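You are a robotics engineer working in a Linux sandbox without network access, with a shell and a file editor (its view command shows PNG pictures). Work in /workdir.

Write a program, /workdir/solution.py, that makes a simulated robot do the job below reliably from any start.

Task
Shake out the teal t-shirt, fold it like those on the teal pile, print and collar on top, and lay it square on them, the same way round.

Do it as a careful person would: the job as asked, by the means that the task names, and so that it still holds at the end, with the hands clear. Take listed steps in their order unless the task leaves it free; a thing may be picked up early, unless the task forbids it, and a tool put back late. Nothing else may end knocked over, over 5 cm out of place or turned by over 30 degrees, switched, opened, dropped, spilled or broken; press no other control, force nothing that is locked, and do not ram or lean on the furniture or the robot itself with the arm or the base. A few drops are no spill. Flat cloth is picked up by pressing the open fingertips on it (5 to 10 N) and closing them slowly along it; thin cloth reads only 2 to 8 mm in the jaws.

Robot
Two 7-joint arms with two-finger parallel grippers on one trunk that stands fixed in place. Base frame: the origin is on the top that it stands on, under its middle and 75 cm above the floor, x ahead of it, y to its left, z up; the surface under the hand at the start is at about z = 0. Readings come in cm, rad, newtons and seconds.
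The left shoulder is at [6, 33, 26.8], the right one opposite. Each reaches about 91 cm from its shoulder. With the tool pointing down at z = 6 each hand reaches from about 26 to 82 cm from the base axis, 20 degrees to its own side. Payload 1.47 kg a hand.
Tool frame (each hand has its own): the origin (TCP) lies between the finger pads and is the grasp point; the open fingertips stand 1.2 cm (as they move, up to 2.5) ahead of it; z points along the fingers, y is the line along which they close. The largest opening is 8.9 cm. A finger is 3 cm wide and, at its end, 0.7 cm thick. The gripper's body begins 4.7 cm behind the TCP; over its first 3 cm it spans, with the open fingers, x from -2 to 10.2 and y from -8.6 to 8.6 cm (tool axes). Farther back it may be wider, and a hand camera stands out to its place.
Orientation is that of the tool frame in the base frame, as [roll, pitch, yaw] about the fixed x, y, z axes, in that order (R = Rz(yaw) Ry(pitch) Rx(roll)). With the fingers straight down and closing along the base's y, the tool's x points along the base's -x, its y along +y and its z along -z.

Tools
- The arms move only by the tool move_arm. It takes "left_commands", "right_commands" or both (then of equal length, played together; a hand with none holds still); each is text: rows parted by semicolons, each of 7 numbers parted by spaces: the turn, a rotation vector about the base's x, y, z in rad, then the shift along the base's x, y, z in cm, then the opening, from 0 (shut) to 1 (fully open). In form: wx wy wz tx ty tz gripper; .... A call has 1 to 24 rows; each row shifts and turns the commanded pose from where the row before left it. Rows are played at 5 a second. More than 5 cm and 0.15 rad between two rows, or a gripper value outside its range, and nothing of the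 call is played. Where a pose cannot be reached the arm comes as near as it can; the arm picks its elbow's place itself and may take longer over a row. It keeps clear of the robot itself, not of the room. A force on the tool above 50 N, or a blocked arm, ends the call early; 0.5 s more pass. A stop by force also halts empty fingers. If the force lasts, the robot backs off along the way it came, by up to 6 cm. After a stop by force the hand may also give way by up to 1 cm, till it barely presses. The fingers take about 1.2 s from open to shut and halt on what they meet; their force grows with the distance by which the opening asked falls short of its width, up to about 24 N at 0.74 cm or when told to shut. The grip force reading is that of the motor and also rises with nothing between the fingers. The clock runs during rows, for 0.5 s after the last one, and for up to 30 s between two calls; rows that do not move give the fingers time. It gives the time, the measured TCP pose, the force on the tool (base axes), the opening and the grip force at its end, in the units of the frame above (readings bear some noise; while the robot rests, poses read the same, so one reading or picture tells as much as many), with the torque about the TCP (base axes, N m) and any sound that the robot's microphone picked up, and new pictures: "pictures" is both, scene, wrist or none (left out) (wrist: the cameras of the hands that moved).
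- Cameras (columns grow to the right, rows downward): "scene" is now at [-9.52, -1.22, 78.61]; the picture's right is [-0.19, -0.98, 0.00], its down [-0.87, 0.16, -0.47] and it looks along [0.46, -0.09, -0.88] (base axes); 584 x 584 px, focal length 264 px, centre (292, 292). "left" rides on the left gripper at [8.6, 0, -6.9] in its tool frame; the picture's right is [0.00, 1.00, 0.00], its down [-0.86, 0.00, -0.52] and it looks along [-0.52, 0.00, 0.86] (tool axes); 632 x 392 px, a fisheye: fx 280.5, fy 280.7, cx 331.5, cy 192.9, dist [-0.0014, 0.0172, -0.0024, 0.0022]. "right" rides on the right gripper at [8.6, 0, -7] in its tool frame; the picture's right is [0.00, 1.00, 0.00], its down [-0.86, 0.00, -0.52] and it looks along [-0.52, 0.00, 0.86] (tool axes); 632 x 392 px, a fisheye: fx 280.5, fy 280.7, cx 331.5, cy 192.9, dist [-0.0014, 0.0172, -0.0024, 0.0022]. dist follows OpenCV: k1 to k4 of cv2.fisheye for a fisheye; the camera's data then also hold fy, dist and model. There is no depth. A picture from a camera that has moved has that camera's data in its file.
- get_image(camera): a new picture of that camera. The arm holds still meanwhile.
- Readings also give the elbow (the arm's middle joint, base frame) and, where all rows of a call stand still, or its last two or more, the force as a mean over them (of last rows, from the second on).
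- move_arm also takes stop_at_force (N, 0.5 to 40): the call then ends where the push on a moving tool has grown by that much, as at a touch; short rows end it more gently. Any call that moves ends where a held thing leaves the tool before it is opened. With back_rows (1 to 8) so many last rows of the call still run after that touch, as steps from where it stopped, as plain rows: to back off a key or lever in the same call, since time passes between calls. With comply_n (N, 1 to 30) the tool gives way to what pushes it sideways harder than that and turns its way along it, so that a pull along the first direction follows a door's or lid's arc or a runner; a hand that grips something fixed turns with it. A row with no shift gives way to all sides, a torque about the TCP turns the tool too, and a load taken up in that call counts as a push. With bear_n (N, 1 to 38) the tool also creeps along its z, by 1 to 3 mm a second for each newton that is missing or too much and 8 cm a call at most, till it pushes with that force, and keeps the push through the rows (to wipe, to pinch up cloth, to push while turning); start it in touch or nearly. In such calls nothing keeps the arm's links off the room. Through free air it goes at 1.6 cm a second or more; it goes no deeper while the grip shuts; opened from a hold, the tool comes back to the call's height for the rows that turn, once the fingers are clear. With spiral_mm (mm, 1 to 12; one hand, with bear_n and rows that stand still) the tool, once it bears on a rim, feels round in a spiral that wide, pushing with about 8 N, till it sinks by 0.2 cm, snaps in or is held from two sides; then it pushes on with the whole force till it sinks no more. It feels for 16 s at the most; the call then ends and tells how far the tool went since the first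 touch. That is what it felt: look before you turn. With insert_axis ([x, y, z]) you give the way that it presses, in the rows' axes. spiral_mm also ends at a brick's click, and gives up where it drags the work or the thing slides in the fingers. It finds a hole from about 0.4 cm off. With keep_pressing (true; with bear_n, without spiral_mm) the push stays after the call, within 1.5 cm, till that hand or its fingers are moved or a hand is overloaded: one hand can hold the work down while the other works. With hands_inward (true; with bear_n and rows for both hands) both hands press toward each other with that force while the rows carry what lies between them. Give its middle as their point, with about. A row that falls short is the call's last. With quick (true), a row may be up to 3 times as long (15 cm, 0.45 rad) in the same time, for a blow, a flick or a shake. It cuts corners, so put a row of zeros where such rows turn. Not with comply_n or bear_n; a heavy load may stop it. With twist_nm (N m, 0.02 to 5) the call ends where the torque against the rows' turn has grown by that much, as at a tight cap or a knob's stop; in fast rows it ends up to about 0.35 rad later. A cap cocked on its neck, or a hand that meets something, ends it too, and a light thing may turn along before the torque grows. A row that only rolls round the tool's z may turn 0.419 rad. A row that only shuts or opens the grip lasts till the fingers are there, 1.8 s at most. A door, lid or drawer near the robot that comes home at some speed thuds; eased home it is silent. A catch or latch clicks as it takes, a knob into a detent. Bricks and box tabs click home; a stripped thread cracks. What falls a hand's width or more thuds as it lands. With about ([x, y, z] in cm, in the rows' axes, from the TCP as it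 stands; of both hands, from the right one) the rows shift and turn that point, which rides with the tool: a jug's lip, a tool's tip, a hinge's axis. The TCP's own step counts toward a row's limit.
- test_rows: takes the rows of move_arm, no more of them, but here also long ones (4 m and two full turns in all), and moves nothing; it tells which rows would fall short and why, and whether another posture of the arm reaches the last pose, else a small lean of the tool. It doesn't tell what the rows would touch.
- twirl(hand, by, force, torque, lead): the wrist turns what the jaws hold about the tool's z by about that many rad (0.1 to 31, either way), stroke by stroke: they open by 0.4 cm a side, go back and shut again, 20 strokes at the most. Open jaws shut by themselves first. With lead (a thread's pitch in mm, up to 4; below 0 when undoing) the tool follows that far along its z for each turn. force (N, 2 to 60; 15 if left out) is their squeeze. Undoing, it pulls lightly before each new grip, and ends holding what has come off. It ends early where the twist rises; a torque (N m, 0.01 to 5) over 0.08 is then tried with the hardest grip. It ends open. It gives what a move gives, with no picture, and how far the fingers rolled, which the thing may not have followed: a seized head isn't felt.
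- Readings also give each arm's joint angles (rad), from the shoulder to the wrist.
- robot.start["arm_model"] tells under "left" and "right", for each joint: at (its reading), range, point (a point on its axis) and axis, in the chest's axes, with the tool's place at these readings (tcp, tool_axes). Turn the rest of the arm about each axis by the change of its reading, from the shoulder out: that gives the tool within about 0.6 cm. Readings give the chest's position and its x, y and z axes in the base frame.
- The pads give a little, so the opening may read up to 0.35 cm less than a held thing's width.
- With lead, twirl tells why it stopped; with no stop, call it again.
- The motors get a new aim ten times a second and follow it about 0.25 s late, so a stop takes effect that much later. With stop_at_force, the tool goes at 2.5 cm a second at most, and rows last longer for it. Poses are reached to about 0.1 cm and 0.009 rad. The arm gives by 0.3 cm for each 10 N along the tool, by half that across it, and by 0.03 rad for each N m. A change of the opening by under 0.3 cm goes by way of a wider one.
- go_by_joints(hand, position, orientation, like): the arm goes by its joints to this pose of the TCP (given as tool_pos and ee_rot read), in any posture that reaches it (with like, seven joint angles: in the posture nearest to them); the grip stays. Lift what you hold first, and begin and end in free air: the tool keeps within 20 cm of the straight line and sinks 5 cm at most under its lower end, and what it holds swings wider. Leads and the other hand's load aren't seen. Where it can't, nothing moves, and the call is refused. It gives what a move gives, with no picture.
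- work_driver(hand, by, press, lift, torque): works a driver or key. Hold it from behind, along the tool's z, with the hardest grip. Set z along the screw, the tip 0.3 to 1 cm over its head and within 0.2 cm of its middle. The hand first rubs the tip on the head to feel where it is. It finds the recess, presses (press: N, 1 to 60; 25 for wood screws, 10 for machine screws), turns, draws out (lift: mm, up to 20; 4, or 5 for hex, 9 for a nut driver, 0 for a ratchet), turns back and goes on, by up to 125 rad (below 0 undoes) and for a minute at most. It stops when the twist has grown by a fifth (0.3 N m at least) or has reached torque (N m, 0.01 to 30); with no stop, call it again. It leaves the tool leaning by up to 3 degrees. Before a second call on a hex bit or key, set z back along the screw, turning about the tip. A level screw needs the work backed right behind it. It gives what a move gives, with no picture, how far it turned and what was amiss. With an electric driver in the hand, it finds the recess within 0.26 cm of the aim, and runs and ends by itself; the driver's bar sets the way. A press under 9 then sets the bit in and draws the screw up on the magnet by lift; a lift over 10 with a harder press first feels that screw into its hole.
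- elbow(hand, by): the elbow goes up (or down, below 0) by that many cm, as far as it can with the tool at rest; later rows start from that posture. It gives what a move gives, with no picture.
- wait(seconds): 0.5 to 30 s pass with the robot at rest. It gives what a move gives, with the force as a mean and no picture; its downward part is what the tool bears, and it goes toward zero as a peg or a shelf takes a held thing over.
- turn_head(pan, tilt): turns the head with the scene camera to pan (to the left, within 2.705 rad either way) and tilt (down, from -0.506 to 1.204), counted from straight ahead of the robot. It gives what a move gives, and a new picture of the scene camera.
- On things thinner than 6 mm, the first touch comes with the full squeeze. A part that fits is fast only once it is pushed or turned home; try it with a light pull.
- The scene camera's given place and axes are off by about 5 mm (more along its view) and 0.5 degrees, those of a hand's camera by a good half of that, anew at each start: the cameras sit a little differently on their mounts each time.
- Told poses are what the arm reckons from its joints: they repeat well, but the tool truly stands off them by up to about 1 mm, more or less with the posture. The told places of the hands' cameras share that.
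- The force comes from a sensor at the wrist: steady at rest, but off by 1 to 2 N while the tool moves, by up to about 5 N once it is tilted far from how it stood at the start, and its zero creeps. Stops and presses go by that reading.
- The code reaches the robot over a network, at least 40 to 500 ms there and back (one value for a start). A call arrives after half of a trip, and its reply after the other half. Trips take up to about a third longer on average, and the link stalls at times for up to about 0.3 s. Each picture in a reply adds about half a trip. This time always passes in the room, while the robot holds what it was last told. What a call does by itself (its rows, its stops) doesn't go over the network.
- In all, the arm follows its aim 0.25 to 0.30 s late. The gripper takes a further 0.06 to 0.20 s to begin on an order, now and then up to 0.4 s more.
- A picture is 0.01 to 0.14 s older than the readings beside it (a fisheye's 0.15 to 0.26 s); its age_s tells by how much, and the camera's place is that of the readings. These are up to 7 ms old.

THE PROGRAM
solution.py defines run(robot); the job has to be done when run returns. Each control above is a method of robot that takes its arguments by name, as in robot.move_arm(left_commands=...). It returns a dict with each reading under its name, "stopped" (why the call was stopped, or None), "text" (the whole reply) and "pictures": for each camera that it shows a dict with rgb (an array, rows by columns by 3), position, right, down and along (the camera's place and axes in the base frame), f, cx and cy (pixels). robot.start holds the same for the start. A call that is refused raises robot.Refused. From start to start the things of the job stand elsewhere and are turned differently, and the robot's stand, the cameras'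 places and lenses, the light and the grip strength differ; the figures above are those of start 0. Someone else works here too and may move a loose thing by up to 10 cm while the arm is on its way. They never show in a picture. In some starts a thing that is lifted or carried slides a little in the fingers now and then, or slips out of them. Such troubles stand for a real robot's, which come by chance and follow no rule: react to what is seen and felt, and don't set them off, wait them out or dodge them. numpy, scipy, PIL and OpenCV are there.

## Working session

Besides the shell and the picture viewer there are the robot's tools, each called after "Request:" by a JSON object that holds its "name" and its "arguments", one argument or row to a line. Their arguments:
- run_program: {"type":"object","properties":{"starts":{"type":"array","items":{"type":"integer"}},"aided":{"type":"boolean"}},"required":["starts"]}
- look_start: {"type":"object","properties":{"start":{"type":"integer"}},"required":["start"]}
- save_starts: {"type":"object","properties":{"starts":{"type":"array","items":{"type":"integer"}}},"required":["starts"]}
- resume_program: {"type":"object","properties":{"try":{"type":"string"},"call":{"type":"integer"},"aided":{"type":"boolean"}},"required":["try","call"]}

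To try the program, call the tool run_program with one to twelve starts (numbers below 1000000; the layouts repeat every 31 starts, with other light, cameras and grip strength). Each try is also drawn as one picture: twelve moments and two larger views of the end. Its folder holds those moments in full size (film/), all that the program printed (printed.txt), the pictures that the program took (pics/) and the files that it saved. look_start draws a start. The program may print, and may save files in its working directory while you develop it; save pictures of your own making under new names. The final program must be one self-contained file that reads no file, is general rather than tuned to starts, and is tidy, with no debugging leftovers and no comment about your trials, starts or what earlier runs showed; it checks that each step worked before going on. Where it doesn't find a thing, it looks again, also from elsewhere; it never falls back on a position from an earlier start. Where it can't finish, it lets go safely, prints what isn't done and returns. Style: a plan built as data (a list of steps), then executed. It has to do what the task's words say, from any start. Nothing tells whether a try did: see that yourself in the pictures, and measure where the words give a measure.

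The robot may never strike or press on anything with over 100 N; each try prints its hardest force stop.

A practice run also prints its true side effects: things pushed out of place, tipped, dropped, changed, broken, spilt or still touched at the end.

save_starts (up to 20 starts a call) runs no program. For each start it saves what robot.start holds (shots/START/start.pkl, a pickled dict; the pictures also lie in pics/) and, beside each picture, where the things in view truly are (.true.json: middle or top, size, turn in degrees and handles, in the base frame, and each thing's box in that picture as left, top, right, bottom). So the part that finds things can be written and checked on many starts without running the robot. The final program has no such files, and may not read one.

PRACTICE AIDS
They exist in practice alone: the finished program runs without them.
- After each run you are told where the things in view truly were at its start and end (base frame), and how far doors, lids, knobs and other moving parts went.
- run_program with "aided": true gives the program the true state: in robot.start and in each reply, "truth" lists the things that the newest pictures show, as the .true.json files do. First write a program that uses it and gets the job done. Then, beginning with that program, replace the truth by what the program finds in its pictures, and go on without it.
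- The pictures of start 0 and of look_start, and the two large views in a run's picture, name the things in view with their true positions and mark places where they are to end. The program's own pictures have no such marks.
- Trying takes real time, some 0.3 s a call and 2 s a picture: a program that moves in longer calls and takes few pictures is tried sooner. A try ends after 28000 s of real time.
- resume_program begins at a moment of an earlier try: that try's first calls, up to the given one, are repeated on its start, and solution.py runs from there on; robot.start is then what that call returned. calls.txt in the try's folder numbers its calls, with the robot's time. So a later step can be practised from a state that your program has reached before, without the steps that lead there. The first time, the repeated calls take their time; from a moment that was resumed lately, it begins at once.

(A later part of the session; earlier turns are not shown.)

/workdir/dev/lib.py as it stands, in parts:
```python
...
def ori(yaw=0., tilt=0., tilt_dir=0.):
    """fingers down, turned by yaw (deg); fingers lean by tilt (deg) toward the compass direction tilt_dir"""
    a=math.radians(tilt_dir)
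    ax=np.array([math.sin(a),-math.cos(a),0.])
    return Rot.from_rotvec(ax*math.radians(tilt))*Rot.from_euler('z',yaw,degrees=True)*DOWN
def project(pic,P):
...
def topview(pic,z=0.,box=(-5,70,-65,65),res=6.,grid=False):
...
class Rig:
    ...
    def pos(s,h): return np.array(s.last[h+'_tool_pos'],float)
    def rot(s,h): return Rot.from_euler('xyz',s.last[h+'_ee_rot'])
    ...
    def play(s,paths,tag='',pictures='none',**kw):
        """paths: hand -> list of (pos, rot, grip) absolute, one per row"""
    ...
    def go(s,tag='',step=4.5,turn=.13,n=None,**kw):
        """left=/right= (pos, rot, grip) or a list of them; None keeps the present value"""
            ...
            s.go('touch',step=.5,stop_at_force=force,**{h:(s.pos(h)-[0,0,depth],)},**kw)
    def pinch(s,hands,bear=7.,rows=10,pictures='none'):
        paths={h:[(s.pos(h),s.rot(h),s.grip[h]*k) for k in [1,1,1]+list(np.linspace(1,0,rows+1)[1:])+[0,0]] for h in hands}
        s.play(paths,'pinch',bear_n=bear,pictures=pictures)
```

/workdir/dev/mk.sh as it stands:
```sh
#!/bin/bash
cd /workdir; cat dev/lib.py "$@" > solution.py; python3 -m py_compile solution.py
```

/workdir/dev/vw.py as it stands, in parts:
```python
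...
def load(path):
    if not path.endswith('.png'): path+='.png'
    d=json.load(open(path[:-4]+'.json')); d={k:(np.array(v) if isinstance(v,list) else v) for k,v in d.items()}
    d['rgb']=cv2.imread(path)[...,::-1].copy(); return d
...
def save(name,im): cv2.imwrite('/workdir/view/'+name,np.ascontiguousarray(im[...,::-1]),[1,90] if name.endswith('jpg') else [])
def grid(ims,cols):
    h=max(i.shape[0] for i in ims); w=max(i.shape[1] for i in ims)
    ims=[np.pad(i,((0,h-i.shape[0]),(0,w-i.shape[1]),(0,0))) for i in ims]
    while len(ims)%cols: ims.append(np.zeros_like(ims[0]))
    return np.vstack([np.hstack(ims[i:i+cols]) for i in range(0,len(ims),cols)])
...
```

View /workdir/view/v.jpg

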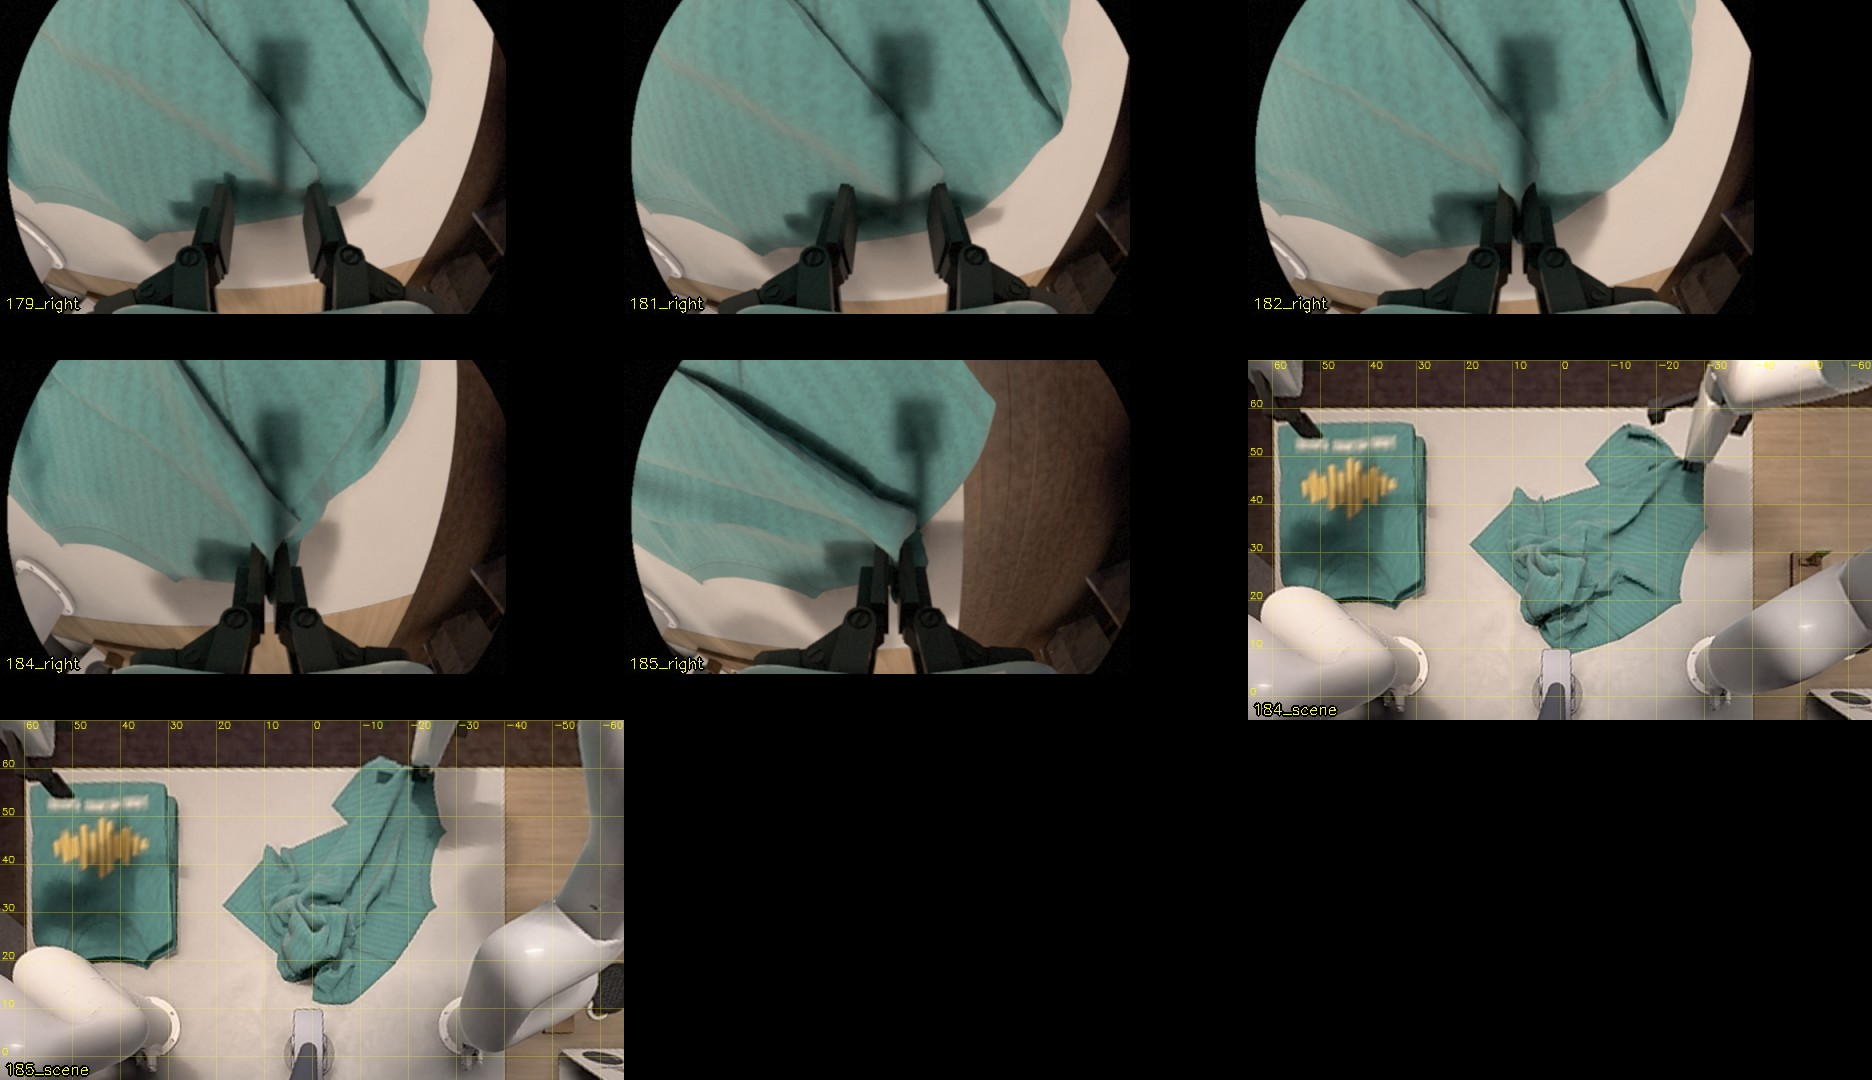

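```bash
cd /workdir; which gcc cc clang g++; python3 -c "import numba" ; cat > dev/t.py <<'E'
from vw import *
import pickle
ims=[]
for s in (0,2,5,8,9,13,19,23):
    st=pickle.load(open(f'/workdir/shots/{s}/start.pkl','rb'))
    for cam in ('scene','right'):
        p=st['pictures'][cam]; f=cv2.GaussianBlur(p['rgb'].astype(np.float32),(0,0),.8)
        t=(f[...,1]-f[...,0])/(f[...,1]+f[...,0]+12)
        tr=json.load(open(f'/workdir/shots/{s}/pics/000_scene.true.json'))['things'][0]
        c=np.array(tr['neck'])+[8,8,0]
        a=project(p,c).astype(int); b=project(p,[57,5+c[1]+18,0]).astype(int)
        try: print(s,cam,f[a[1],a[0]],t[a[1],a[0]].round(2),f[b[1],b[0]],t[b[1],b[0]].round(2))
        except Exception as e: pass
        ims.append(cv2.resize(cv2.applyColorMap(np.clip(128+t*300,0,255).astype(np.uint8),cv2.COLORMAP_JET)[...,::-1],(300,250)))
save('v.jpg',grid(ims,4))
E
cd dev; python3 t.py
```

```text
0 scene [33.92 56.49 52.86] 0.22 [192.78 168.53 152.73] -0.06
0 right [30.98 53.29 48.21] 0.23 [194.96 167.37 147.39] -0.07
2 scene [ 71.64 120.77 114.9 ] 0.24 [212.62 193.27 179.95] -0.05
2 right [ 78.76 126.55 116.42] 0.22 [214.99 183.48 162.29] -0.08
5 scene [ 71.83 117.83 117.34] 0.23 [183.17 165.13 156.11] -0.05
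5 right [ 70.95 118.12 115.13] 0.23 [192.83 169.6  158.27] -0.06
8 scene [ 69.05 113.45 104.46] 0.23 [180.54 160.49 144.3 ] -0.06
8 right [ 71.17 120.62 112.5 ] 0.24 [186.97 168.19 152.09] -0.05
9 scene [ 70.25 111.43 101.26] 0.21 [201.15 176.72 156.56] -0.06
9 right [ 66.53 109.49  99.71] 0.23 [193.2  170.4  150.28] -0.06
13 scene [ 85.31 137.99 125.75] 0.22 [213.93 188.66 165.68] -0.06
13 right [ 67.99 115.59 105.68] 0.24 [186.29 166.01 146.42] -0.06
19 scene [ 81.78 142.4  135.31] 0.26 [220.6  208.12 189.74] -0.03
19 right [ 73.4  129.57 127.75] 0.26 [206.09 192.4  179.74] -0.03
23 scene [46.43 75.72 68.8 ] 0.22 [185.3  160.31 140.2 ] -0.07
23 right [39.6  76.02 71.83] 0.29 [172.54 159.51 147.64] -0.04which: no gcc in (/usr/local/sbin:/usr/local/bin:/usr/sbin:/usr/bin:/sbin:/bin)
which: no cc in (/usr/local/sbin:/usr/local/bin:/usr/sbin:/usr/bin:/sbin:/bin)
which: no clang in (/usr/local/sbin:/usr/local/bin:/usr/sbin:/usr/bin:/sbin:/bin)
which: no g++ in (/usr/local/sbin:/usr/local/bin:/usr/sbin:/usr/bin:/sbin:/bin)
Traceback (most recent call last):
  File "<string>", line 1, in <module>
    import numba
ModuleNotFoundError: No module named 'numba'
```

View /workdir/view/v.jpg

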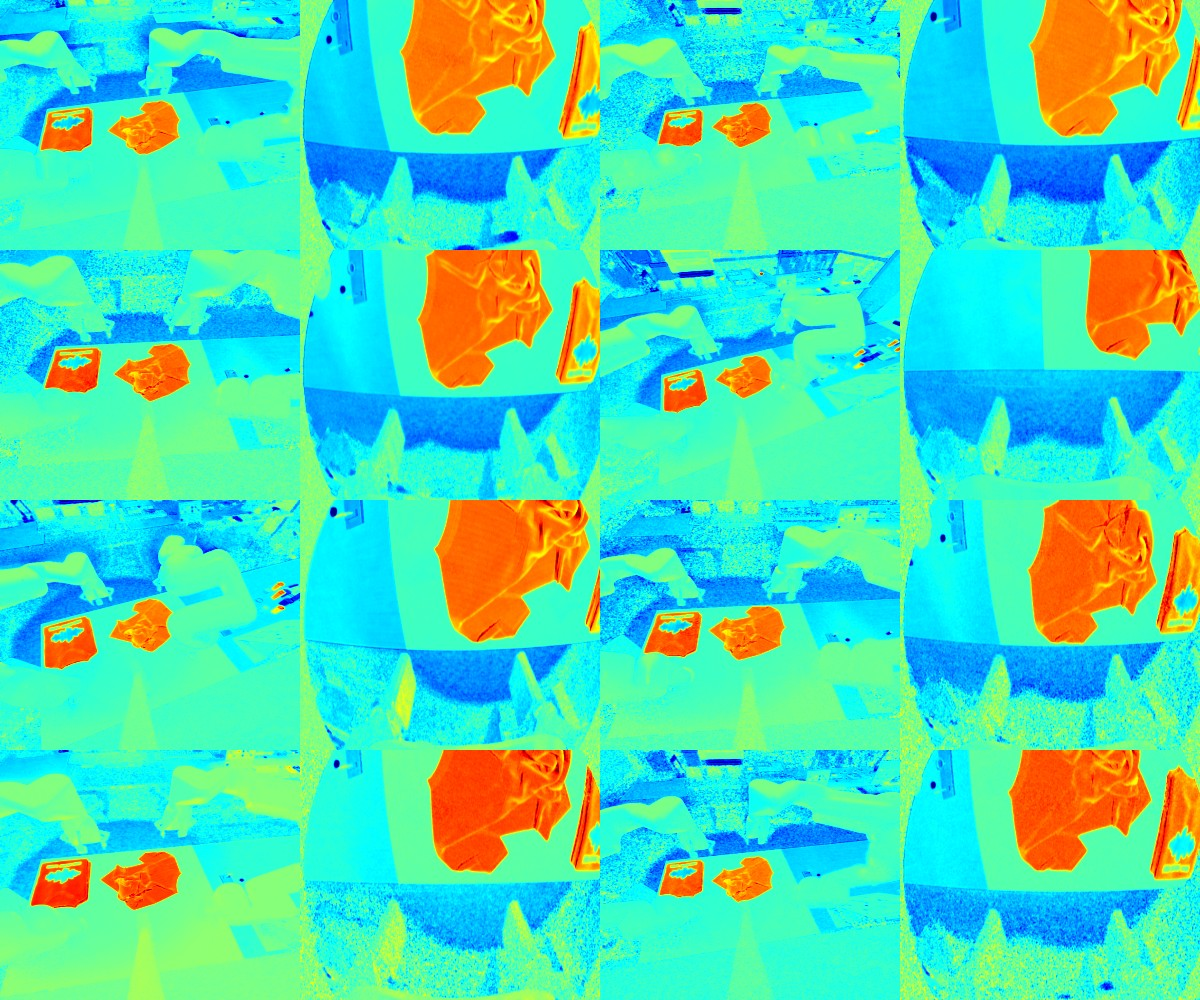

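```bash
cd /workdir; cat >> dev/lib.py <<'E'
def unit(v): v=np.asarray(v,float); return v/np.linalg.norm(v)
def perp(v): return np.array([-v[1],v[0]])
def heading(v): return math.degrees(math.atan2(v[1],v[0]))
def tealness(rgb):
    f=cv2.GaussianBlur(rgb.astype(np.float32),(0,0),.8)
    return (f[...,1]-f[...,0])/(f[...,1]+f[...,0]+12)
BOX=(0,66,-62,62); RES=6.
def cell2xy(c): c=np.asarray(c,float); return np.stack([BOX[1]-(c[...,1]+.5)/RES,BOX[3]-(c[...,0]+.5)/RES],-1)
def xy2cell(p): p=np.asarray(p,float); return np.stack([(BOX[3]-p[...,1])*RES-.5,(BOX[1]-p[...,0])*RES-.5],-1)
def outlines(pic,z=.3,min_area=150,thr=.06):
    m=(tealness(topview(pic,z,BOX,RES))>thr).astype(np.uint8)
    m=cv2.morphologyEx(m,cv2.MORPH_OPEN,np.ones((3,3),np.uint8))
    cs=cv2.findContours(m,cv2.RETR_EXTERNAL,cv2.CHAIN_APPROX_NONE)[0]
    out=[]
    for c in sorted(cs,key=cv2.contourArea,reverse=True):
        if cv2.contourArea(c)/RES**2<min_area: break
        p=cell2xy(c[:,0])
        if (p[:,0]*np.roll(p[:,1],-1)-p[:,1]*np.roll(p[:,0],-1)).sum()<0: p=p[::-1]
        from scipy.ndimage import gaussian_filter1d
        p=gaussian_filter1d(p,1.2,axis=0,mode='wrap')
        q=np.vstack([p,p[:1]]); s=np.r_[0,np.cumsum(np.linalg.norm(np.diff(q,axis=0),axis=1))]
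        t=np.arange(0,s[-1],.25)
        out.append(np.stack([np.interp(t,s,q[:,0]),np.interp(t,s,q[:,1])],1))
    return out
def find_neck(c):
    """c: anticlockwise outline in steps of 0.25 cm -> (cost, i, j) of the two collar tips"""
    n=len(c); k=8
    a=c-np.roll(c,k,0); b=np.roll(c,-k,0)-c
    turn=np.degrees(np.arctan2(a[:,0]*b[:,1]-a[:,1]*b[:,0],(a*b).sum(1)))
    tips=[i for i in range(n) if turn[i]>22 and turn[i]==turn[np.arange(i-6,i+7)%n].max()]
    best=[]
    for i in tips:
        for j in tips:
            m=(j-i)%n
            if not 44<=m<=78: continue
            arc=c[np.arange(i,i+m+1)%n]; w=np.linalg.norm(c[j]-c[i]); u=(c[j]-c[i])/w; v=perp(u)
            t=(arc-c[i])@u/w; d=(arc-c[i])@v
            cost=((w-14.8)/1.5)**2+np.mean((d-1.7*(1-np.abs(2*t-1)**2.5))**2)/.5**2
            for tip,sg in ((i,-1),(j,1)):
                seam=c[(tip+sg*np.arange(4,28))%n]-c[tip]
                ang=np.degrees(np.arctan2(seam@v,sg*seam@u))
                cost+=min(np.mean((ang-22)**2)/15**2,4)
            best.append((cost,i,j))
    return sorted(best)
E
cat > dev/t.py <<'E'
from vw import *
import pickle
for s in range(31):
    st=pickle.load(open(f'/workdir/shots/{s}/start.pkl','rb'))
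    tr=json.load(open(f'/workdir/shots/{s}/pics/000_scene.true.json'))['things'][0]
    cs=outlines(st['pictures']['scene']); c=min(cs,key=lambda c:c[:,1].mean())
    b=find_neck(c)
    print(s,[round(x[0],1) for x in b[:3]], b and ((c[b[0][1]]+c[b[0][2]])/2-tr['neck'][:2], round(np.linalg.norm(c[b[0][1]]-c[b[0][2]]),1)))
for f in ('004_start0/pics/002_right','004_start0/pics/001_right','005_start0/pics/185_scene'):
    c=min(outlines(load('/workdir/runs/'+f))[:2],key=lambda c:c[:,1].mean()); b=find_neck(c); print([round(x[0],1) for x in b[:3]],c[b[0][1]],c[b[0][2]])
E
cd dev; python3 t.py
```

```text
0 [np.float64(3.4), np.float64(11.0), np.float64(11.6)] (array([-0.35, -0.68]), np.float64(15.5))
1 [np.float64(3.4), np.float64(9.7), np.float64(11.9)] (array([-0.87, -0.64]), np.float64(15.0))
2 [np.float64(4.0), np.float64(10.5), np.float64(11.8)] (array([-0.05, -0.41]), np.float64(15.7))
3 [np.float64(3.7), np.float64(10.8), np.float64(11.0)] (array([-1.48, -0.5 ]), np.float64(15.4))
4 [np.float64(3.0), np.float64(11.1), np.float64(11.7)] (array([ 0.38, -0.54]), np.float64(15.3))
5 [np.float64(3.2), np.float64(11.2), np.float64(11.3)] (array([-1.01, -1.91]), np.float64(15.2))
6 [np.float64(3.2), np.float64(10.4), np.float64(11.6)] (array([-0.52, -1.86]), np.float64(15.2))
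7 [np.float64(3.3), np.float64(10.8), np.float64(11.5)] (array([ 1.05, -0.37]), np.float64(15.5))
8 [np.float64(2.9), np.float64(10.2), np.float64(12.0)] (array([-1.08, -0.45]), np.float64(15.1))
9 [np.float64(10.5), np.float64(12.6), np.float64(13.7)] (array([-5.59, 38.89]), np.float64(17.1))
10 [np.float64(4.0), np.float64(10.5), np.float64(10.8)] (array([-1.51, -0.07]), np.float64(15.4))
11 [np.float64(2.3), np.float64(10.4), np.float64(11.4)] (array([-0.92,  0.5 ]), np.float64(16.2))
12 [np.float64(3.7), np.float64(10.7), np.float64(10.7)] (array([-0.07, -1.67]), np.float64(15.5))
13 [np.float64(2.6), np.float64(10.4), np.float64(11.0)] (array([-1.04, -1.12]), np.float64(14.8))
14 [np.float64(3.3), np.float64(9.1), np.float64(11.8)] (array([-0.27, -0.34]), np.float64(15.3))
15 [np.float64(3.8), np.float64(11.6), np.float64(13.9)] (array([-0.63, -1.5 ]), np.float64(15.5))
16 [np.float64(3.5), np.float64(12.0), np.float64(14.2)] (array([-0.95, -1.64]), np.float64(15.5))
17 [np.float64(3.5), np.float64(9.8), np.float64(11.7)] (array([-1.16, -1.03]), np.float64(15.2))
18 [np.float64(3.5), np.float64(10.1), np.float64(11.6)] (array([-0.83, -0.13]), np.float64(15.3))
19 [np.float64(3.8), np.float64(10.5), np.float64(10.8)] (array([-1.37, -0.81]), np.float64(15.4))
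20 [np.float64(3.6), np.float64(10.0), np.float64(11.6)] (array([-0.49, -0.84]), np.float64(15.3))
21 [np.float64(2.9), np.float64(10.1), np.float64(13.5)] (array([ 0.1 , -0.21]), np.float64(15.0))
22 [np.float64(3.6), np.float64(10.4), np.float64(11.5)] (array([-1.12, -1.93]), np.float64(15.5))
23 [np.float64(2.9), np.float64(10.5), np.float64(10.6)] (array([-0.52, -1.3 ]), np.float64(15.2))
24 [np.float64(3.6), np.float64(9.4), np.float64(12.1)] (array([-1.23, -0.6 ]), np.float64(15.3))
25 [np.float64(3.8), np.float64(10.7), np.float64(11.3)] (array([-0.72, -0.37]), np.float64(15.4))
26 [np.float64(3.7), np.float64(10.6), np.float64(11.4)] (array([-0.56, -1.09]), np.float64(15.5))
27 [np.float64(3.1), np.float64(10.9), np.float64(11.9)] (array([ 0.22, -2.36]), np.float64(15.5))
28 [np.float64(3.0), np.float64(10.2), np.float64(10.7)] (array([-0.8 , -0.96]), np.float64(15.2))
29 [np.float64(3.5), np.float64(10.7), np.float64(11.2)] (array([ 0.22, -0.83]), np.float64(15.5))
30 [np.float64(3.3), np.float64(10.7), np.float64(10.8)] (array([ 0.32, -1.27]), np.float64(15.5))
[np.float64(3.5), np.float64(9.9), np.float64(10.1)] [ 18.09 -25.39] [ 32.41 -30.32]
[np.float64(4.1), np.float64(5.0), np.float64(8.8)] [ 17.89 -25.3 ] [ 32.49 -30.24]
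[np.float64(1.5), np.float64(11.1), np.float64(11.8)] [ 31.22 -25.55] [ 46.82 -27.53]
```

```bash
cd /workdir; python3 - <<'E'
s=open('dev/lib.py').read()
a=s.index("    def pinch(s"); b=s.index("def unit(")
s=s[:a]+'''    def pinch(s,hands,bear=7.,rows=8,pictures='none',lead=4):
        ks=[1]*lead+list(np.linspace(1,0,rows+1)[1:])+[0,0]
        paths={h:[(s.pos(h)+[.02*(i%2),0,0],s.rot(h),s.grip[h]*k) for i,k in enumerate(ks)] for h in hands}
        s.play(paths,'pinch',bear_n=bear,pictures=pictures)
    def truth(s):
        for t in s.last.get('truth') or []:
            if t['name']=='teal t-shirt': print('   truth',{k:v for k,v in t.items() if k not in('name','box')},flush=True)
'''+s[b:]
s+='''
def shoulder(c,tip,sg,along=11.,inside=2.):
    n=len(c); k=int(along*4)
    d=unit(c[(tip+sg*(k+4))%n]-c[(tip+sg*(k-20))%n]); inw=perp(d)*sg
    return c[(tip+sg*k)%n]+inw*inside,d
def near_angle(a,ref,period=180): return ref+(a-ref+period/2)%period-period/2
def view_pose(xy,height,yaw):
    R=ori(yaw,31,yaw+180)
    return (np.array([xy[0],xy[1],height])-R.apply([8.6,0,-6.9]),R)
'''
open('dev/lib.py','w').write(s)
E
cat > dev/e3.py <<'E'
def run(robot):
    g=Rig(robot); A=abs(robot.start['left_tool_pos'][0]-46.7)<.1
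    c=min(outlines(robot.start['pictures']['scene'])[:2],key=lambda c:c[:,1].mean()); _,i,j=find_neck(c)[0]
    N=(c[i]+c[j])/2
    r=g.go('look',right=view_pose(N+[8,3],33,-180)+(.45,),left=([35,15,22],ori(130),.45),pictures='wrist')
    c=min(outlines(r['pictures']['right'])[:2],key=lambda c:c[:,1].mean()); _,i,j=find_neck(c)[0]
    p,d=shoulder(c,j,1); u=unit(c[j]-c[i]); print(c[i],c[j],p,d)
    R=ori(near_angle(heading(d),-180))
    g.go('above',right=[([*p,10],R),([*p,3.4],R)],pictures='wrist')
    g.pinch(['right'],rows=8 if A else 3,pictures='wrist')
    q=np.array([57,max(p[1]-2,-30)])
    g.go('pull',right=[([*p,6],),([*q,6],)],step=2.5)
    r=g.go('look',left=view_pose(q+[-27,10],30,143),pictures='both')
    c=min(outlines(r['pictures']['left'])[:2],key=lambda c:c[:,1].mean()); b=find_neck(c); print(b[:3]); _,i,j=b[0]
    p,d=shoulder(c,i,-1); print(c[i],c[j],p,d)
    R=ori(near_angle(heading(d),143))
    g.go('above',left=[([*p,16],R),([*p,3.4],R)],pictures='wrist')
    g.pinch(['left'],rows=8 if A else 3,pictures='wrist')
    sep=np.linalg.norm(g.pos('left')[:2]-g.pos('right')[:2]); print('sep',sep)
    yc=-8; w=17
    def pair(x,y,z,ang,lean=0,w=w):
        v=np.array([math.cos(math.radians(ang)),math.sin(math.radians(ang)),0]); m=np.array([x,y,z])
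        return (m+v*w,ori(ang,lean,180)),(m-v*w,ori(ang-360,lean,180))
    def both(tag,pts,**kw):
        P=[pair(*a) for a in pts]
        return g.go(tag,left=[a[0] for a in P],right=[a[1] for a in P],**kw)
    m=(g.pos('left')+g.pos('right'))/2; a0=heading(g.pos('left')-g.pos('right'))%360
    both('lift',[(m[0],m[1]+3,25,a0),(42,-12,45,130),(46,yc,48,90)],pictures='both'); g.truth()
    both('out',[(60,yc,38,90),(66,yc,28,90)],pictures='scene'); g.truth()
    P=[pair(x,yc,z,90) for x,z in [(62,36),(62,36),(66,24),(66,24)]*3+[(66,28)]]
    g.play({'left':[a[0]+(0,) for a in P],'right':[a[1]+(0,) for a in P]},'shake',quick=True,pictures='both'); g.truth()
    both('drag',[(50,yc,36,90),(30,yc,48,90,15)],pictures='scene',step=3.5); g.truth()
    both('down',[(20,yc,38,90,30)],pictures='both',step=3); g.truth()
    both('over',[(36,yc,24,90,30),(56,yc,4.5,90,30)],pictures='both',step=3); g.truth()
    g.go('open',left=(None,None,.4),right=(None,None,.4),pictures='wrist')
    both('up',[(59,yc,8,90,30),(55,yc,25,90)],pictures='both'); g.truth()
E
dev/mk.sh dev/e3.py
```

```text
(no output)
```

Request:
{"name": "run_program", "arguments": {
  "starts": [0,2],
  "aided": true
}}

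```text
start 0: the program crashed; ended at 5 s after 1 calls; force stops 0; side effects: none; picture: runs/006_start0/film.png
truly, at the start (base frame, cm): teal t-shirt middle [28.2, -5.0, 2.1], its own corners (two of the hem, then the upper outer ends) [[20.6, -2.0, 0.2], [31.6, 18.3, 0.2], [49.4, -16.7, 1.8], [11.9, 2.9, 0.3]], the middle of its top edge [25.8, -26.5, 0.2], 40% lying open; folded teal t-shirt middle [36.6, 41.4, 2.9], turned 91.0 degrees; folded teal t-shirt middle [34.9, 40.9, 0.9], turned 89.0 degrees
truly, at the end (base frame, cm): teal t-shirt middle [28.2, -5.0, 2.1], its own corners (two of the hem, then the upper outer ends) [[20.6, -2.0, 0.2], [31.6, 18.3, 0.2], [49.4, -16.7, 1.8], [11.9, 2.9, 0.3]], the middle of its top edge [25.8, -26.5, 0.2], 40% lying open; folded teal t-shirt middle [36.6, 41.4, 2.9], turned 91.0 degrees; folded teal t-shirt middle [34.9, 40.9, 0.9], turned 89.0 degrees; circuit card middle [26.9, -51.5, 4.0], turned 90.0 degrees; pop screen middle [9.5, -51.5, 10.3], turned 90.0 degrees; parts rack middle [17.0, -51.5, 2.2], turned 90.0 degrees
[4.6s real 3] look: l [40.29 17.91 24.92] w5.73 F[ 0.   0.1 -0.2] r [ 32.75 -19.55  26.08] w5.73 F[ 0.3 -0.2  0.2] STOP stopped in row 16 (right hand): the arm was blocked (upper arm on something outside); the commanded pose is now the measured one
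Traceback (most recent call last):
  File "solution.py", line 169, in run
    c=min(outlines(r['pictures']['right'])[:2],key=lambda c:c[:,1].mean()); _,i,j=find_neck(c)[0]
                   ~~~~~~~~~~~~~^^^^^^^^^
KeyError: 'right'

start 2: the program crashed; ended at 20 s after 12 calls; force stops 0; side effects: none; picture: runs/006_start2/film.png
truly, at the start (base frame, cm): teal t-shirt middle [31.5, -2.5, 2.1], its own corners (two of the hem, then the upper outer ends) [[23.8, 0.3, 0.2], [34.3, 20.8, 0.2], [53.0, -13.8, 1.8], [15.0, 5.0, 0.3]], the middle of its top edge [29.6, -24.1, 0.2], 40% lying open; folded teal t-shirt middle [36.7, 41.4, 2.9], turned 91.0 degrees; folded teal t-shirt middle [34.9, 40.9, 0.9], turned 89.0 degrees; circuit card middle [26.9, -51.5, 4.0], turned 90.0 degrees; microphone capsule middle [19.8, -51.5, 3.4], turned 90.0 degrees
truly, at the end (base frame, cm): teal t-shirt middle [31.5, -2.5, 2.1], its own corners (two of the hem, then the upper outer ends) [[23.8, 0.3, 0.2], [34.3, 20.8, 0.2], [53.0, -13.8, 1.8], [15.0, 5.0, 0.3]], the middle of its top edge [29.6, -24.1, 0.2], 40% lying open; microphone capsule middle [19.8, -51.5, 3.4], turned 90.0 degrees; parts rack middle [17.0, -51.5, 2.2], turned 90.0 degrees
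-21.35  24.96] w4.04 F[-1.8 -0.5  1.8] 
[8.7s real 11] pull: l [35.04 15.87 27.04] w4.00 F[0.  0.2 0.1] r [ 37.51 -21.34  24.95] w0.00 F[-1.7 -0.5  1.7] 
[11.3s real 15] look: l [ 26.87 -13.89  19.6 ] w4.00 F[-1.1  1.8 -0.6] r [ 37.53 -21.38  24.97] w0.00 F[-1.1 -2.2  2.2] 
[(np.float64(4.892870851485277), 613, 676), (np.float64(9.81150982927472), 279, 336), (np.float64(10.184376585269678), 171, 228)]
[ 22.03 -23.44] [ 36.49 -27.9 ] [ 24.97 -18.36] [0.46 0.89]
[14.0s real 20] above: l [ 25.43 -17.47  16.77] w4.00 F[ 0.1  0.  -0.1] r [ 37.49 -21.3   25.01] w0.00 F[-1.9 -0.7  1.4] 
[17.2s real 23] pinch: l [ 25.51 -17.67  14.73] w0.00 F[0.1 0.4 0.2] r [ 37.48 -21.3   25.01] w0.00 F[-1.8 -0.6  1.6] 
sep 12.508309238262376
[18.9s real 29] lift: l [ 25.71 -16.58  15.78] w0.00 F[0.6 0.  0.1] r [ 36.88 -21.3   25.23] w0.00 F[-1.5 -0.3  1.2] 
   truth {'centre': [31.5, -2.5, 2.1], 'corners': [[56.3, -20.7, 0.5], [34.3, 20.8, 0.2], [11.6, 1.1, 0.2], [36.2, -28.3, 0.2]], 'top_z': 11.7, 'own_corners': [[23.8, 0.3, 0.2], [34.3, 20.8, 0.2], [53.0, -13.8, 1.8], [15.0, 5.0, 0.3]], 'lies_open': 0.4, 'neck': [29.6, -24.1, 0.2]}
[19.8s real 32] out: l [ 25.7  -16.61  15.8 ] w0.00 F[ 0.  -0.1  0.1] r [ 38.93 -21.63  26.29] w0.00 F[-1.7 -0.3  1.6] 
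   truth {'centre': [31.5, -2.5, 2.1], 'corners': [[56.3, -20.7, 0.5], [34.3, 20.8, 0.2], [11.6, 1.1, 0.2], [36.2, -28.3, 0.2]], 'top_z': 11.7, 'own_corners': [[23.8, 0.3, 0.2], [34.3, 20.8, 0.2], [53.0, -13.8, 1.8], [15.0, 5.0, 0.3]], 'lies_open': 0.4, 'neck': [29.6, -24.1, 0.2]}
Traceback (most recent call last):
  File "solution.py", line 194, in run
    g.play({'left':[a[0]+(0,) for a in P],'right':[a[1]+(0,) for a in P]},'shake',quick=True,pictures='both'); g.truth()
    ~~~~~~^^^^^^^^^^^^^^^^^^^^^^^^^^^^^^^^^^^^^^^^^^^^^^^^^^^^^^^^^^^^^^^^^^^^^^^^^^^^^^^^^^^^^^^^^^^^^^^^^^^
  File "solution.py", line 70, in play
    s.last=s.r.move_arm(**args,pictures=pictures if k+24>=n else 'none',**kw)
           ~~~~~~~~~~~~^^^^^^^^^^^^^^^^^^^^^^^^^^^^^^^^^^^^^^^^^^^^^^^^^^^^^^
Refused: row 1 steps farther than a row can; nothing moved
```

```bash
cd /workdir; ls runs
```

```text
002_start1
004_start0
005_start0
006_start0
006_start2
```

```bash
cd /workdir; head -5 runs/006_start2/printed.txt | cut -c1-260; ls -l --time-style=full-iso runs/006_start*/printed.txt; python3 - <<'E'
import cv2,glob,numpy as np
a=cv2.imread(sorted(glob.glob('runs/006_start0/film/*'))[-1]); b=cv2.imread(sorted(glob.glob('runs/006_start2/film/*'))[3])
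cv2.imwrite('view/v.jpg',(255*(np.hstack([a,b])/255.)**.7).astype(np.uint8))
E
```

```text
[5.4s real 6] look: l [35.04 15.87 27.04] w4.00 F[-0.1  0.2  0.2] r [ 37.38 -21.21  25.17] w4.04 F[-1.4 -0.8  1.6] 
[ 21.46 -23.13] [ 36.34 -27.9 ] [ 46.83 -24.26] [0.99 0.11]
[6.3s real 8] above: l [35.04 15.87 27.04] w4.00 F[-0.1  0.3  0.2] r [ 37.38 -21.21  25.17] w4.04 F[-1.5 -0.5  1.5] 
[7.3s real 10] pinch: l [35.04 15.87 27.04] w4.00 F[-0.1  0.2  0. ] r [ 37.52 -21.35  24.96] w4.04 F[-1.8 -0.5  1.8] 
[8.7s real 11] pull: l [35.04 15.87 27.04] w4.00 F[0.  0.2 0.1] r [ 37.51 -21.34  24.95] w0.00 F[-1.7 -0.5  1.7] 
-rw-r--r-- 1 agent agent  698 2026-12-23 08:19:28.559071194 +0000 runs/006_start0/printed.txt
-rw-r--r-- 1 agent agent 2871 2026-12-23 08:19:59.771069792 +0000 runs/006_start2/printed.txt
```

View /workdir/view/v.jpg

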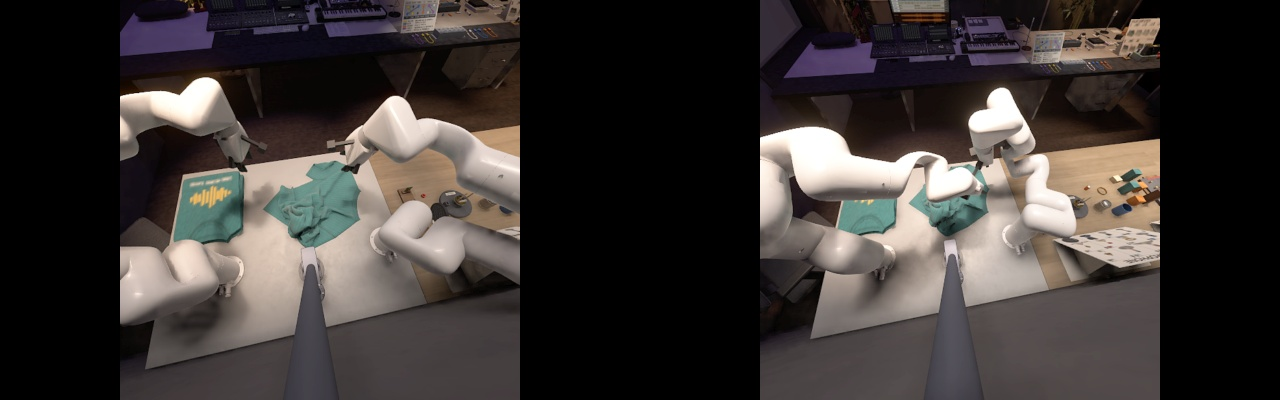

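```bash
cd /workdir; cat > dev/kin.py <<'E'
import numpy as np, pickle, math
from scipy.spatial.transform import Rotation as Rot
AM=pickle.load(open('/workdir/shots/0/start.pkl','rb'))['arm_model']
CH=np.array([0,0,26.8])
def rod(a,t):
    K=np.array([[0,-a[2],a[1]],[a[2],0,-a[0]],[-a[1],a[0],0]]); return np.eye(3)+math.sin(t)*K+(1-math.cos(t))*K@K
def fk(h,q):
    m=AM[h]; R=np.eye(3); t=np.zeros(3); P=[];A=[]
    for p,a,q0,qi in zip(m['point'],m['axis'],m['at'],q):
        p=np.array(p);a=np.array(a);a=a/np.linalg.norm(a)
        P.append(R@p+t+CH);A.append(R@a)
        r=rod(a,qi-q0); t=t+R@(p-r@p); R=R@r
    return R@np.array(m['tcp'])+t+CH, R@np.array(m['tool_axes']).T, np.array(P),np.array(A)
def ikstep(h,q,p,Rm,null=None,it=30):
    q=np.array(q,float); rg=np.array(AM[h]['range'])
    for _ in range(it):
        x,R,P,A=fk(h,q)
        e=np.r_[(p-x)/100,Rot.from_matrix(Rm@R.T).as_rotvec()]
        J=np.vstack([np.cross(A,(x-P)/100).T,A.T])
        Ji=J.T@np.linalg.inv(J@J.T+1e-5*np.eye(6))
        d=Ji@e
        if null is not None: d+=(np.eye(7)-Ji@J)@null(q)
        q=np.clip(q+d*min(1,.3/(np.abs(d).max()+1e-9)),rg[:,0],rg[:,1])
        if np.abs(e).max()<1e-4 and (null is None or np.abs(d).max()<1e-3): break
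    x,R,P,A=fk(h,q)
    return q,np.linalg.norm(p-x)
E
cat > dev/t.py <<'E'
from kin import *
from lib import ori
np.set_printoptions(precision=2,suppress=True)
W={'left':[([52,41,38],ori(0,31,180)),([36,41,20],ori(0,31,180)),([30,18,14],ori(90,15,90)),([35,25,30],ori(0)),([35,60,35],ori(0))],
'right':[([30,-8,40],ori(0,31,180)),([30,-18,22],ori(0,31,180)),([30,-45,30],ori(0,31,180)),([35,-60,35],ori(0))]}
for h in W:
    q=np.array(AM[h]['at'])
    for p,R in W[h]:
        p0,R0=fk(h,q)[:2]; R0=Rot.from_matrix(R0); w=(R*R0.inv()).as_rotvec()
        for t in np.linspace(0,1,20): q,e=ikstep(h,q,p0+(p-p0)*t,(Rot.from_rotvec(w*t)*R0).as_matrix())
        print(h,q,round(e,1),fk(h,q)[2][3])
    print(fk(h,np.zeros(7)))
import glob
for s in range(0,31,3):
    st=pickle.load(open(f'/workdir/shots/{s}/start.pkl','rb')); print(st['left_tool_pos'],st['left_joint angles'],st['right_tool_pos'],st['right_joint angles'])
E
cd dev; python3 t.py
```

```text
left [-0.47  0.71  0.84  0.7  -0.49  2.41 -3.05] 0.0 [27.25 39.42 46.64]
left [-1.84  0.35  1.77  2.16 -0.33  1.62 -3.03] 0.0 [ 8.49 43.24 54.65]
left [-2.26  0.39  2.97  2.67 -0.3   1.06 -0.67] 0.0 [ 2.59 38.52 55.86]
left [-2.    0.8   2.53  2.36 -0.43  1.49 -2.42] 0.0 [ 1.24 50.67 50.28]
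left [-2.08  1.14  2.21  1.88 -0.91  1.97 -3.05] 0.0 [-2.68 57.11 41.96]
(array([ -4.11,  33.01, 115.04]), array([[-1., -0., -0.],
       [ 0., -1.,  0.],
       [-0.,  0.,  1.]]), array([[  6.  ,  33.  ,  26.8 ],
       [  6.  ,  33.  ,  26.8 ],
       [  6.  ,  33.  ,  56.1 ],
       [ 11.25,  33.  ,  56.11],
       [  3.5 ,  32.99,  90.36],
       [  3.5 ,  32.99,  90.36],
       [ -4.1 ,  33.  , 100.06]]), array([[ 0.,  0., -1.],
       [ 0.,  1.,  0.],
       [ 0., -0., -1.],
       [ 0.,  1.,  0.],
       [ 0.,  0., -1.],
       [ 0.,  1., -0.],
       [ 0., -0., -1.]]))
right [ 1.06 -0.07 -0.46  1.63  0.3   2.01 -2.47] 0.0 [  9.28 -31.92  56.37]
right [ 0.97 -0.24 -0.54  2.28  0.11  1.56 -2.7 ] 0.0 [  6.79 -36.67  56.33]
right [ 0.87 -0.54 -0.93  2.09 -0.39  1.95 -3.05] 0.0 [  1.15 -45.26  53.49]
right [ 1.06 -1.14 -0.93  1.88 -0.91  1.97 -3.05] 0.0 [ -2.66 -57.14  41.93]
(array([ -4.1 , -33.  , 115.04]), array([[-1.,  0., -0.],
       [-0., -1., -0.],
       [-0., -0.,  1.]]), array([[  6.  , -33.  ,  26.8 ],
       [  6.  , -33.  ,  26.8 ],
       [  6.  , -33.  ,  56.1 ],
       [ 11.25, -33.  ,  56.1 ],
       [  3.51, -33.  ,  90.35],
       [  3.51, -33.  ,  90.35],
       [ -4.09, -33.  , 100.06]]), array([[ 0.,  0.,  1.],
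       [-0.,  1.,  0.],
       [-0., -0.,  1.],
       [-0.,  1.,  0.],
       [ 0.,  0.,  1.],
       [-0.,  1.,  0.],
       [-0., -0.,  1.]]))
[46.7, 21.37, 28.32] [1.323, -0.325, -0.922, 2.07, -0.269, 1.283, -2.635] [36.6, -13.98, 30.55] [1.0, -0.436, -0.363, 2.211, -0.155, 1.344, -2.438]
[43.71, 15.3, 28.93] [0.698, -0.215, -0.236, 2.086, -0.052, 1.265, -2.658] [39.84, -23.53, 29.27] [1.33, -0.689, -0.796, 2.246, -0.478, 1.435, -2.409]
[40.92, 21.58, 32.05] [0.651, -0.396, -0.274, 2.149, -0.106, 1.377, -2.724] [44.38, -12.98, 27.6] [0.824, -0.157, -0.321, 2.063, -0.052, 1.229, -2.618]
[46.16, 3.29, 23.15] [0.651, 0.098, -0.014, 1.915, 0.002, 1.129, -2.506] [41.55, -33.64, 25.45] [-1.012, -0.635, 0.815, 2.337, 0.464, 1.299, 2.704]
[35.83, 15.66, 35.59] [1.07, -0.494, -0.403, 2.096, -0.188, 1.508, -2.421] [35.06, -17.48, 34.97] [1.087, -0.569, -0.429, 2.155, -0.227, 1.513, -2.409]
[37.13, 12.46, 35.41] [1.063, -0.386, -0.38, 2.03, -0.143, 1.473, -2.419] [41.78, -19.82, 26.14] [1.401, -0.538, -0.878, 2.246, -0.422, 1.285, -2.416]
[43.8, 14.95, 25.91] [0.693, -0.194, -0.229, 2.152, -0.047, 1.178, -2.656] [34.37, -18.78, 35.24] [1.079, -0.614, -0.428, 2.175, -0.241, 1.538, -2.412]
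[38.09, 9.16, 32.78] [0.654, -0.269, -0.014, 2.033, -0.003, 1.377, -2.499] [33.43, -20.4, 35.58] [1.079, -0.679, -0.431, 2.197, -0.265, 1.574, -2.407]
[36.38, 14.48, 33.69] [1.072, -0.463, -0.408, 2.129, -0.18, 1.443, -2.416] [37.1, -12.76, 36.01] [1.031, -0.387, -0.358, 2.018, -0.134, 1.489, -2.431]
[41.74, 20.01, 27.42] [0.665, -0.342, -0.276, 2.238, -0.098, 1.234, -2.707] [37.22, -12.17, 33.98] [1.07, -0.384, -0.389, 2.068, -0.145, 1.431, -2.414]
[35.86, 15.76, 35.23] [1.075, -0.501, -0.412, 2.11, -0.194, 1.499, -2.417] [35.76, -15.96, 32.11] [1.061, -0.517, -0.417, 2.21, -0.204, 1.414, -2.416]
```

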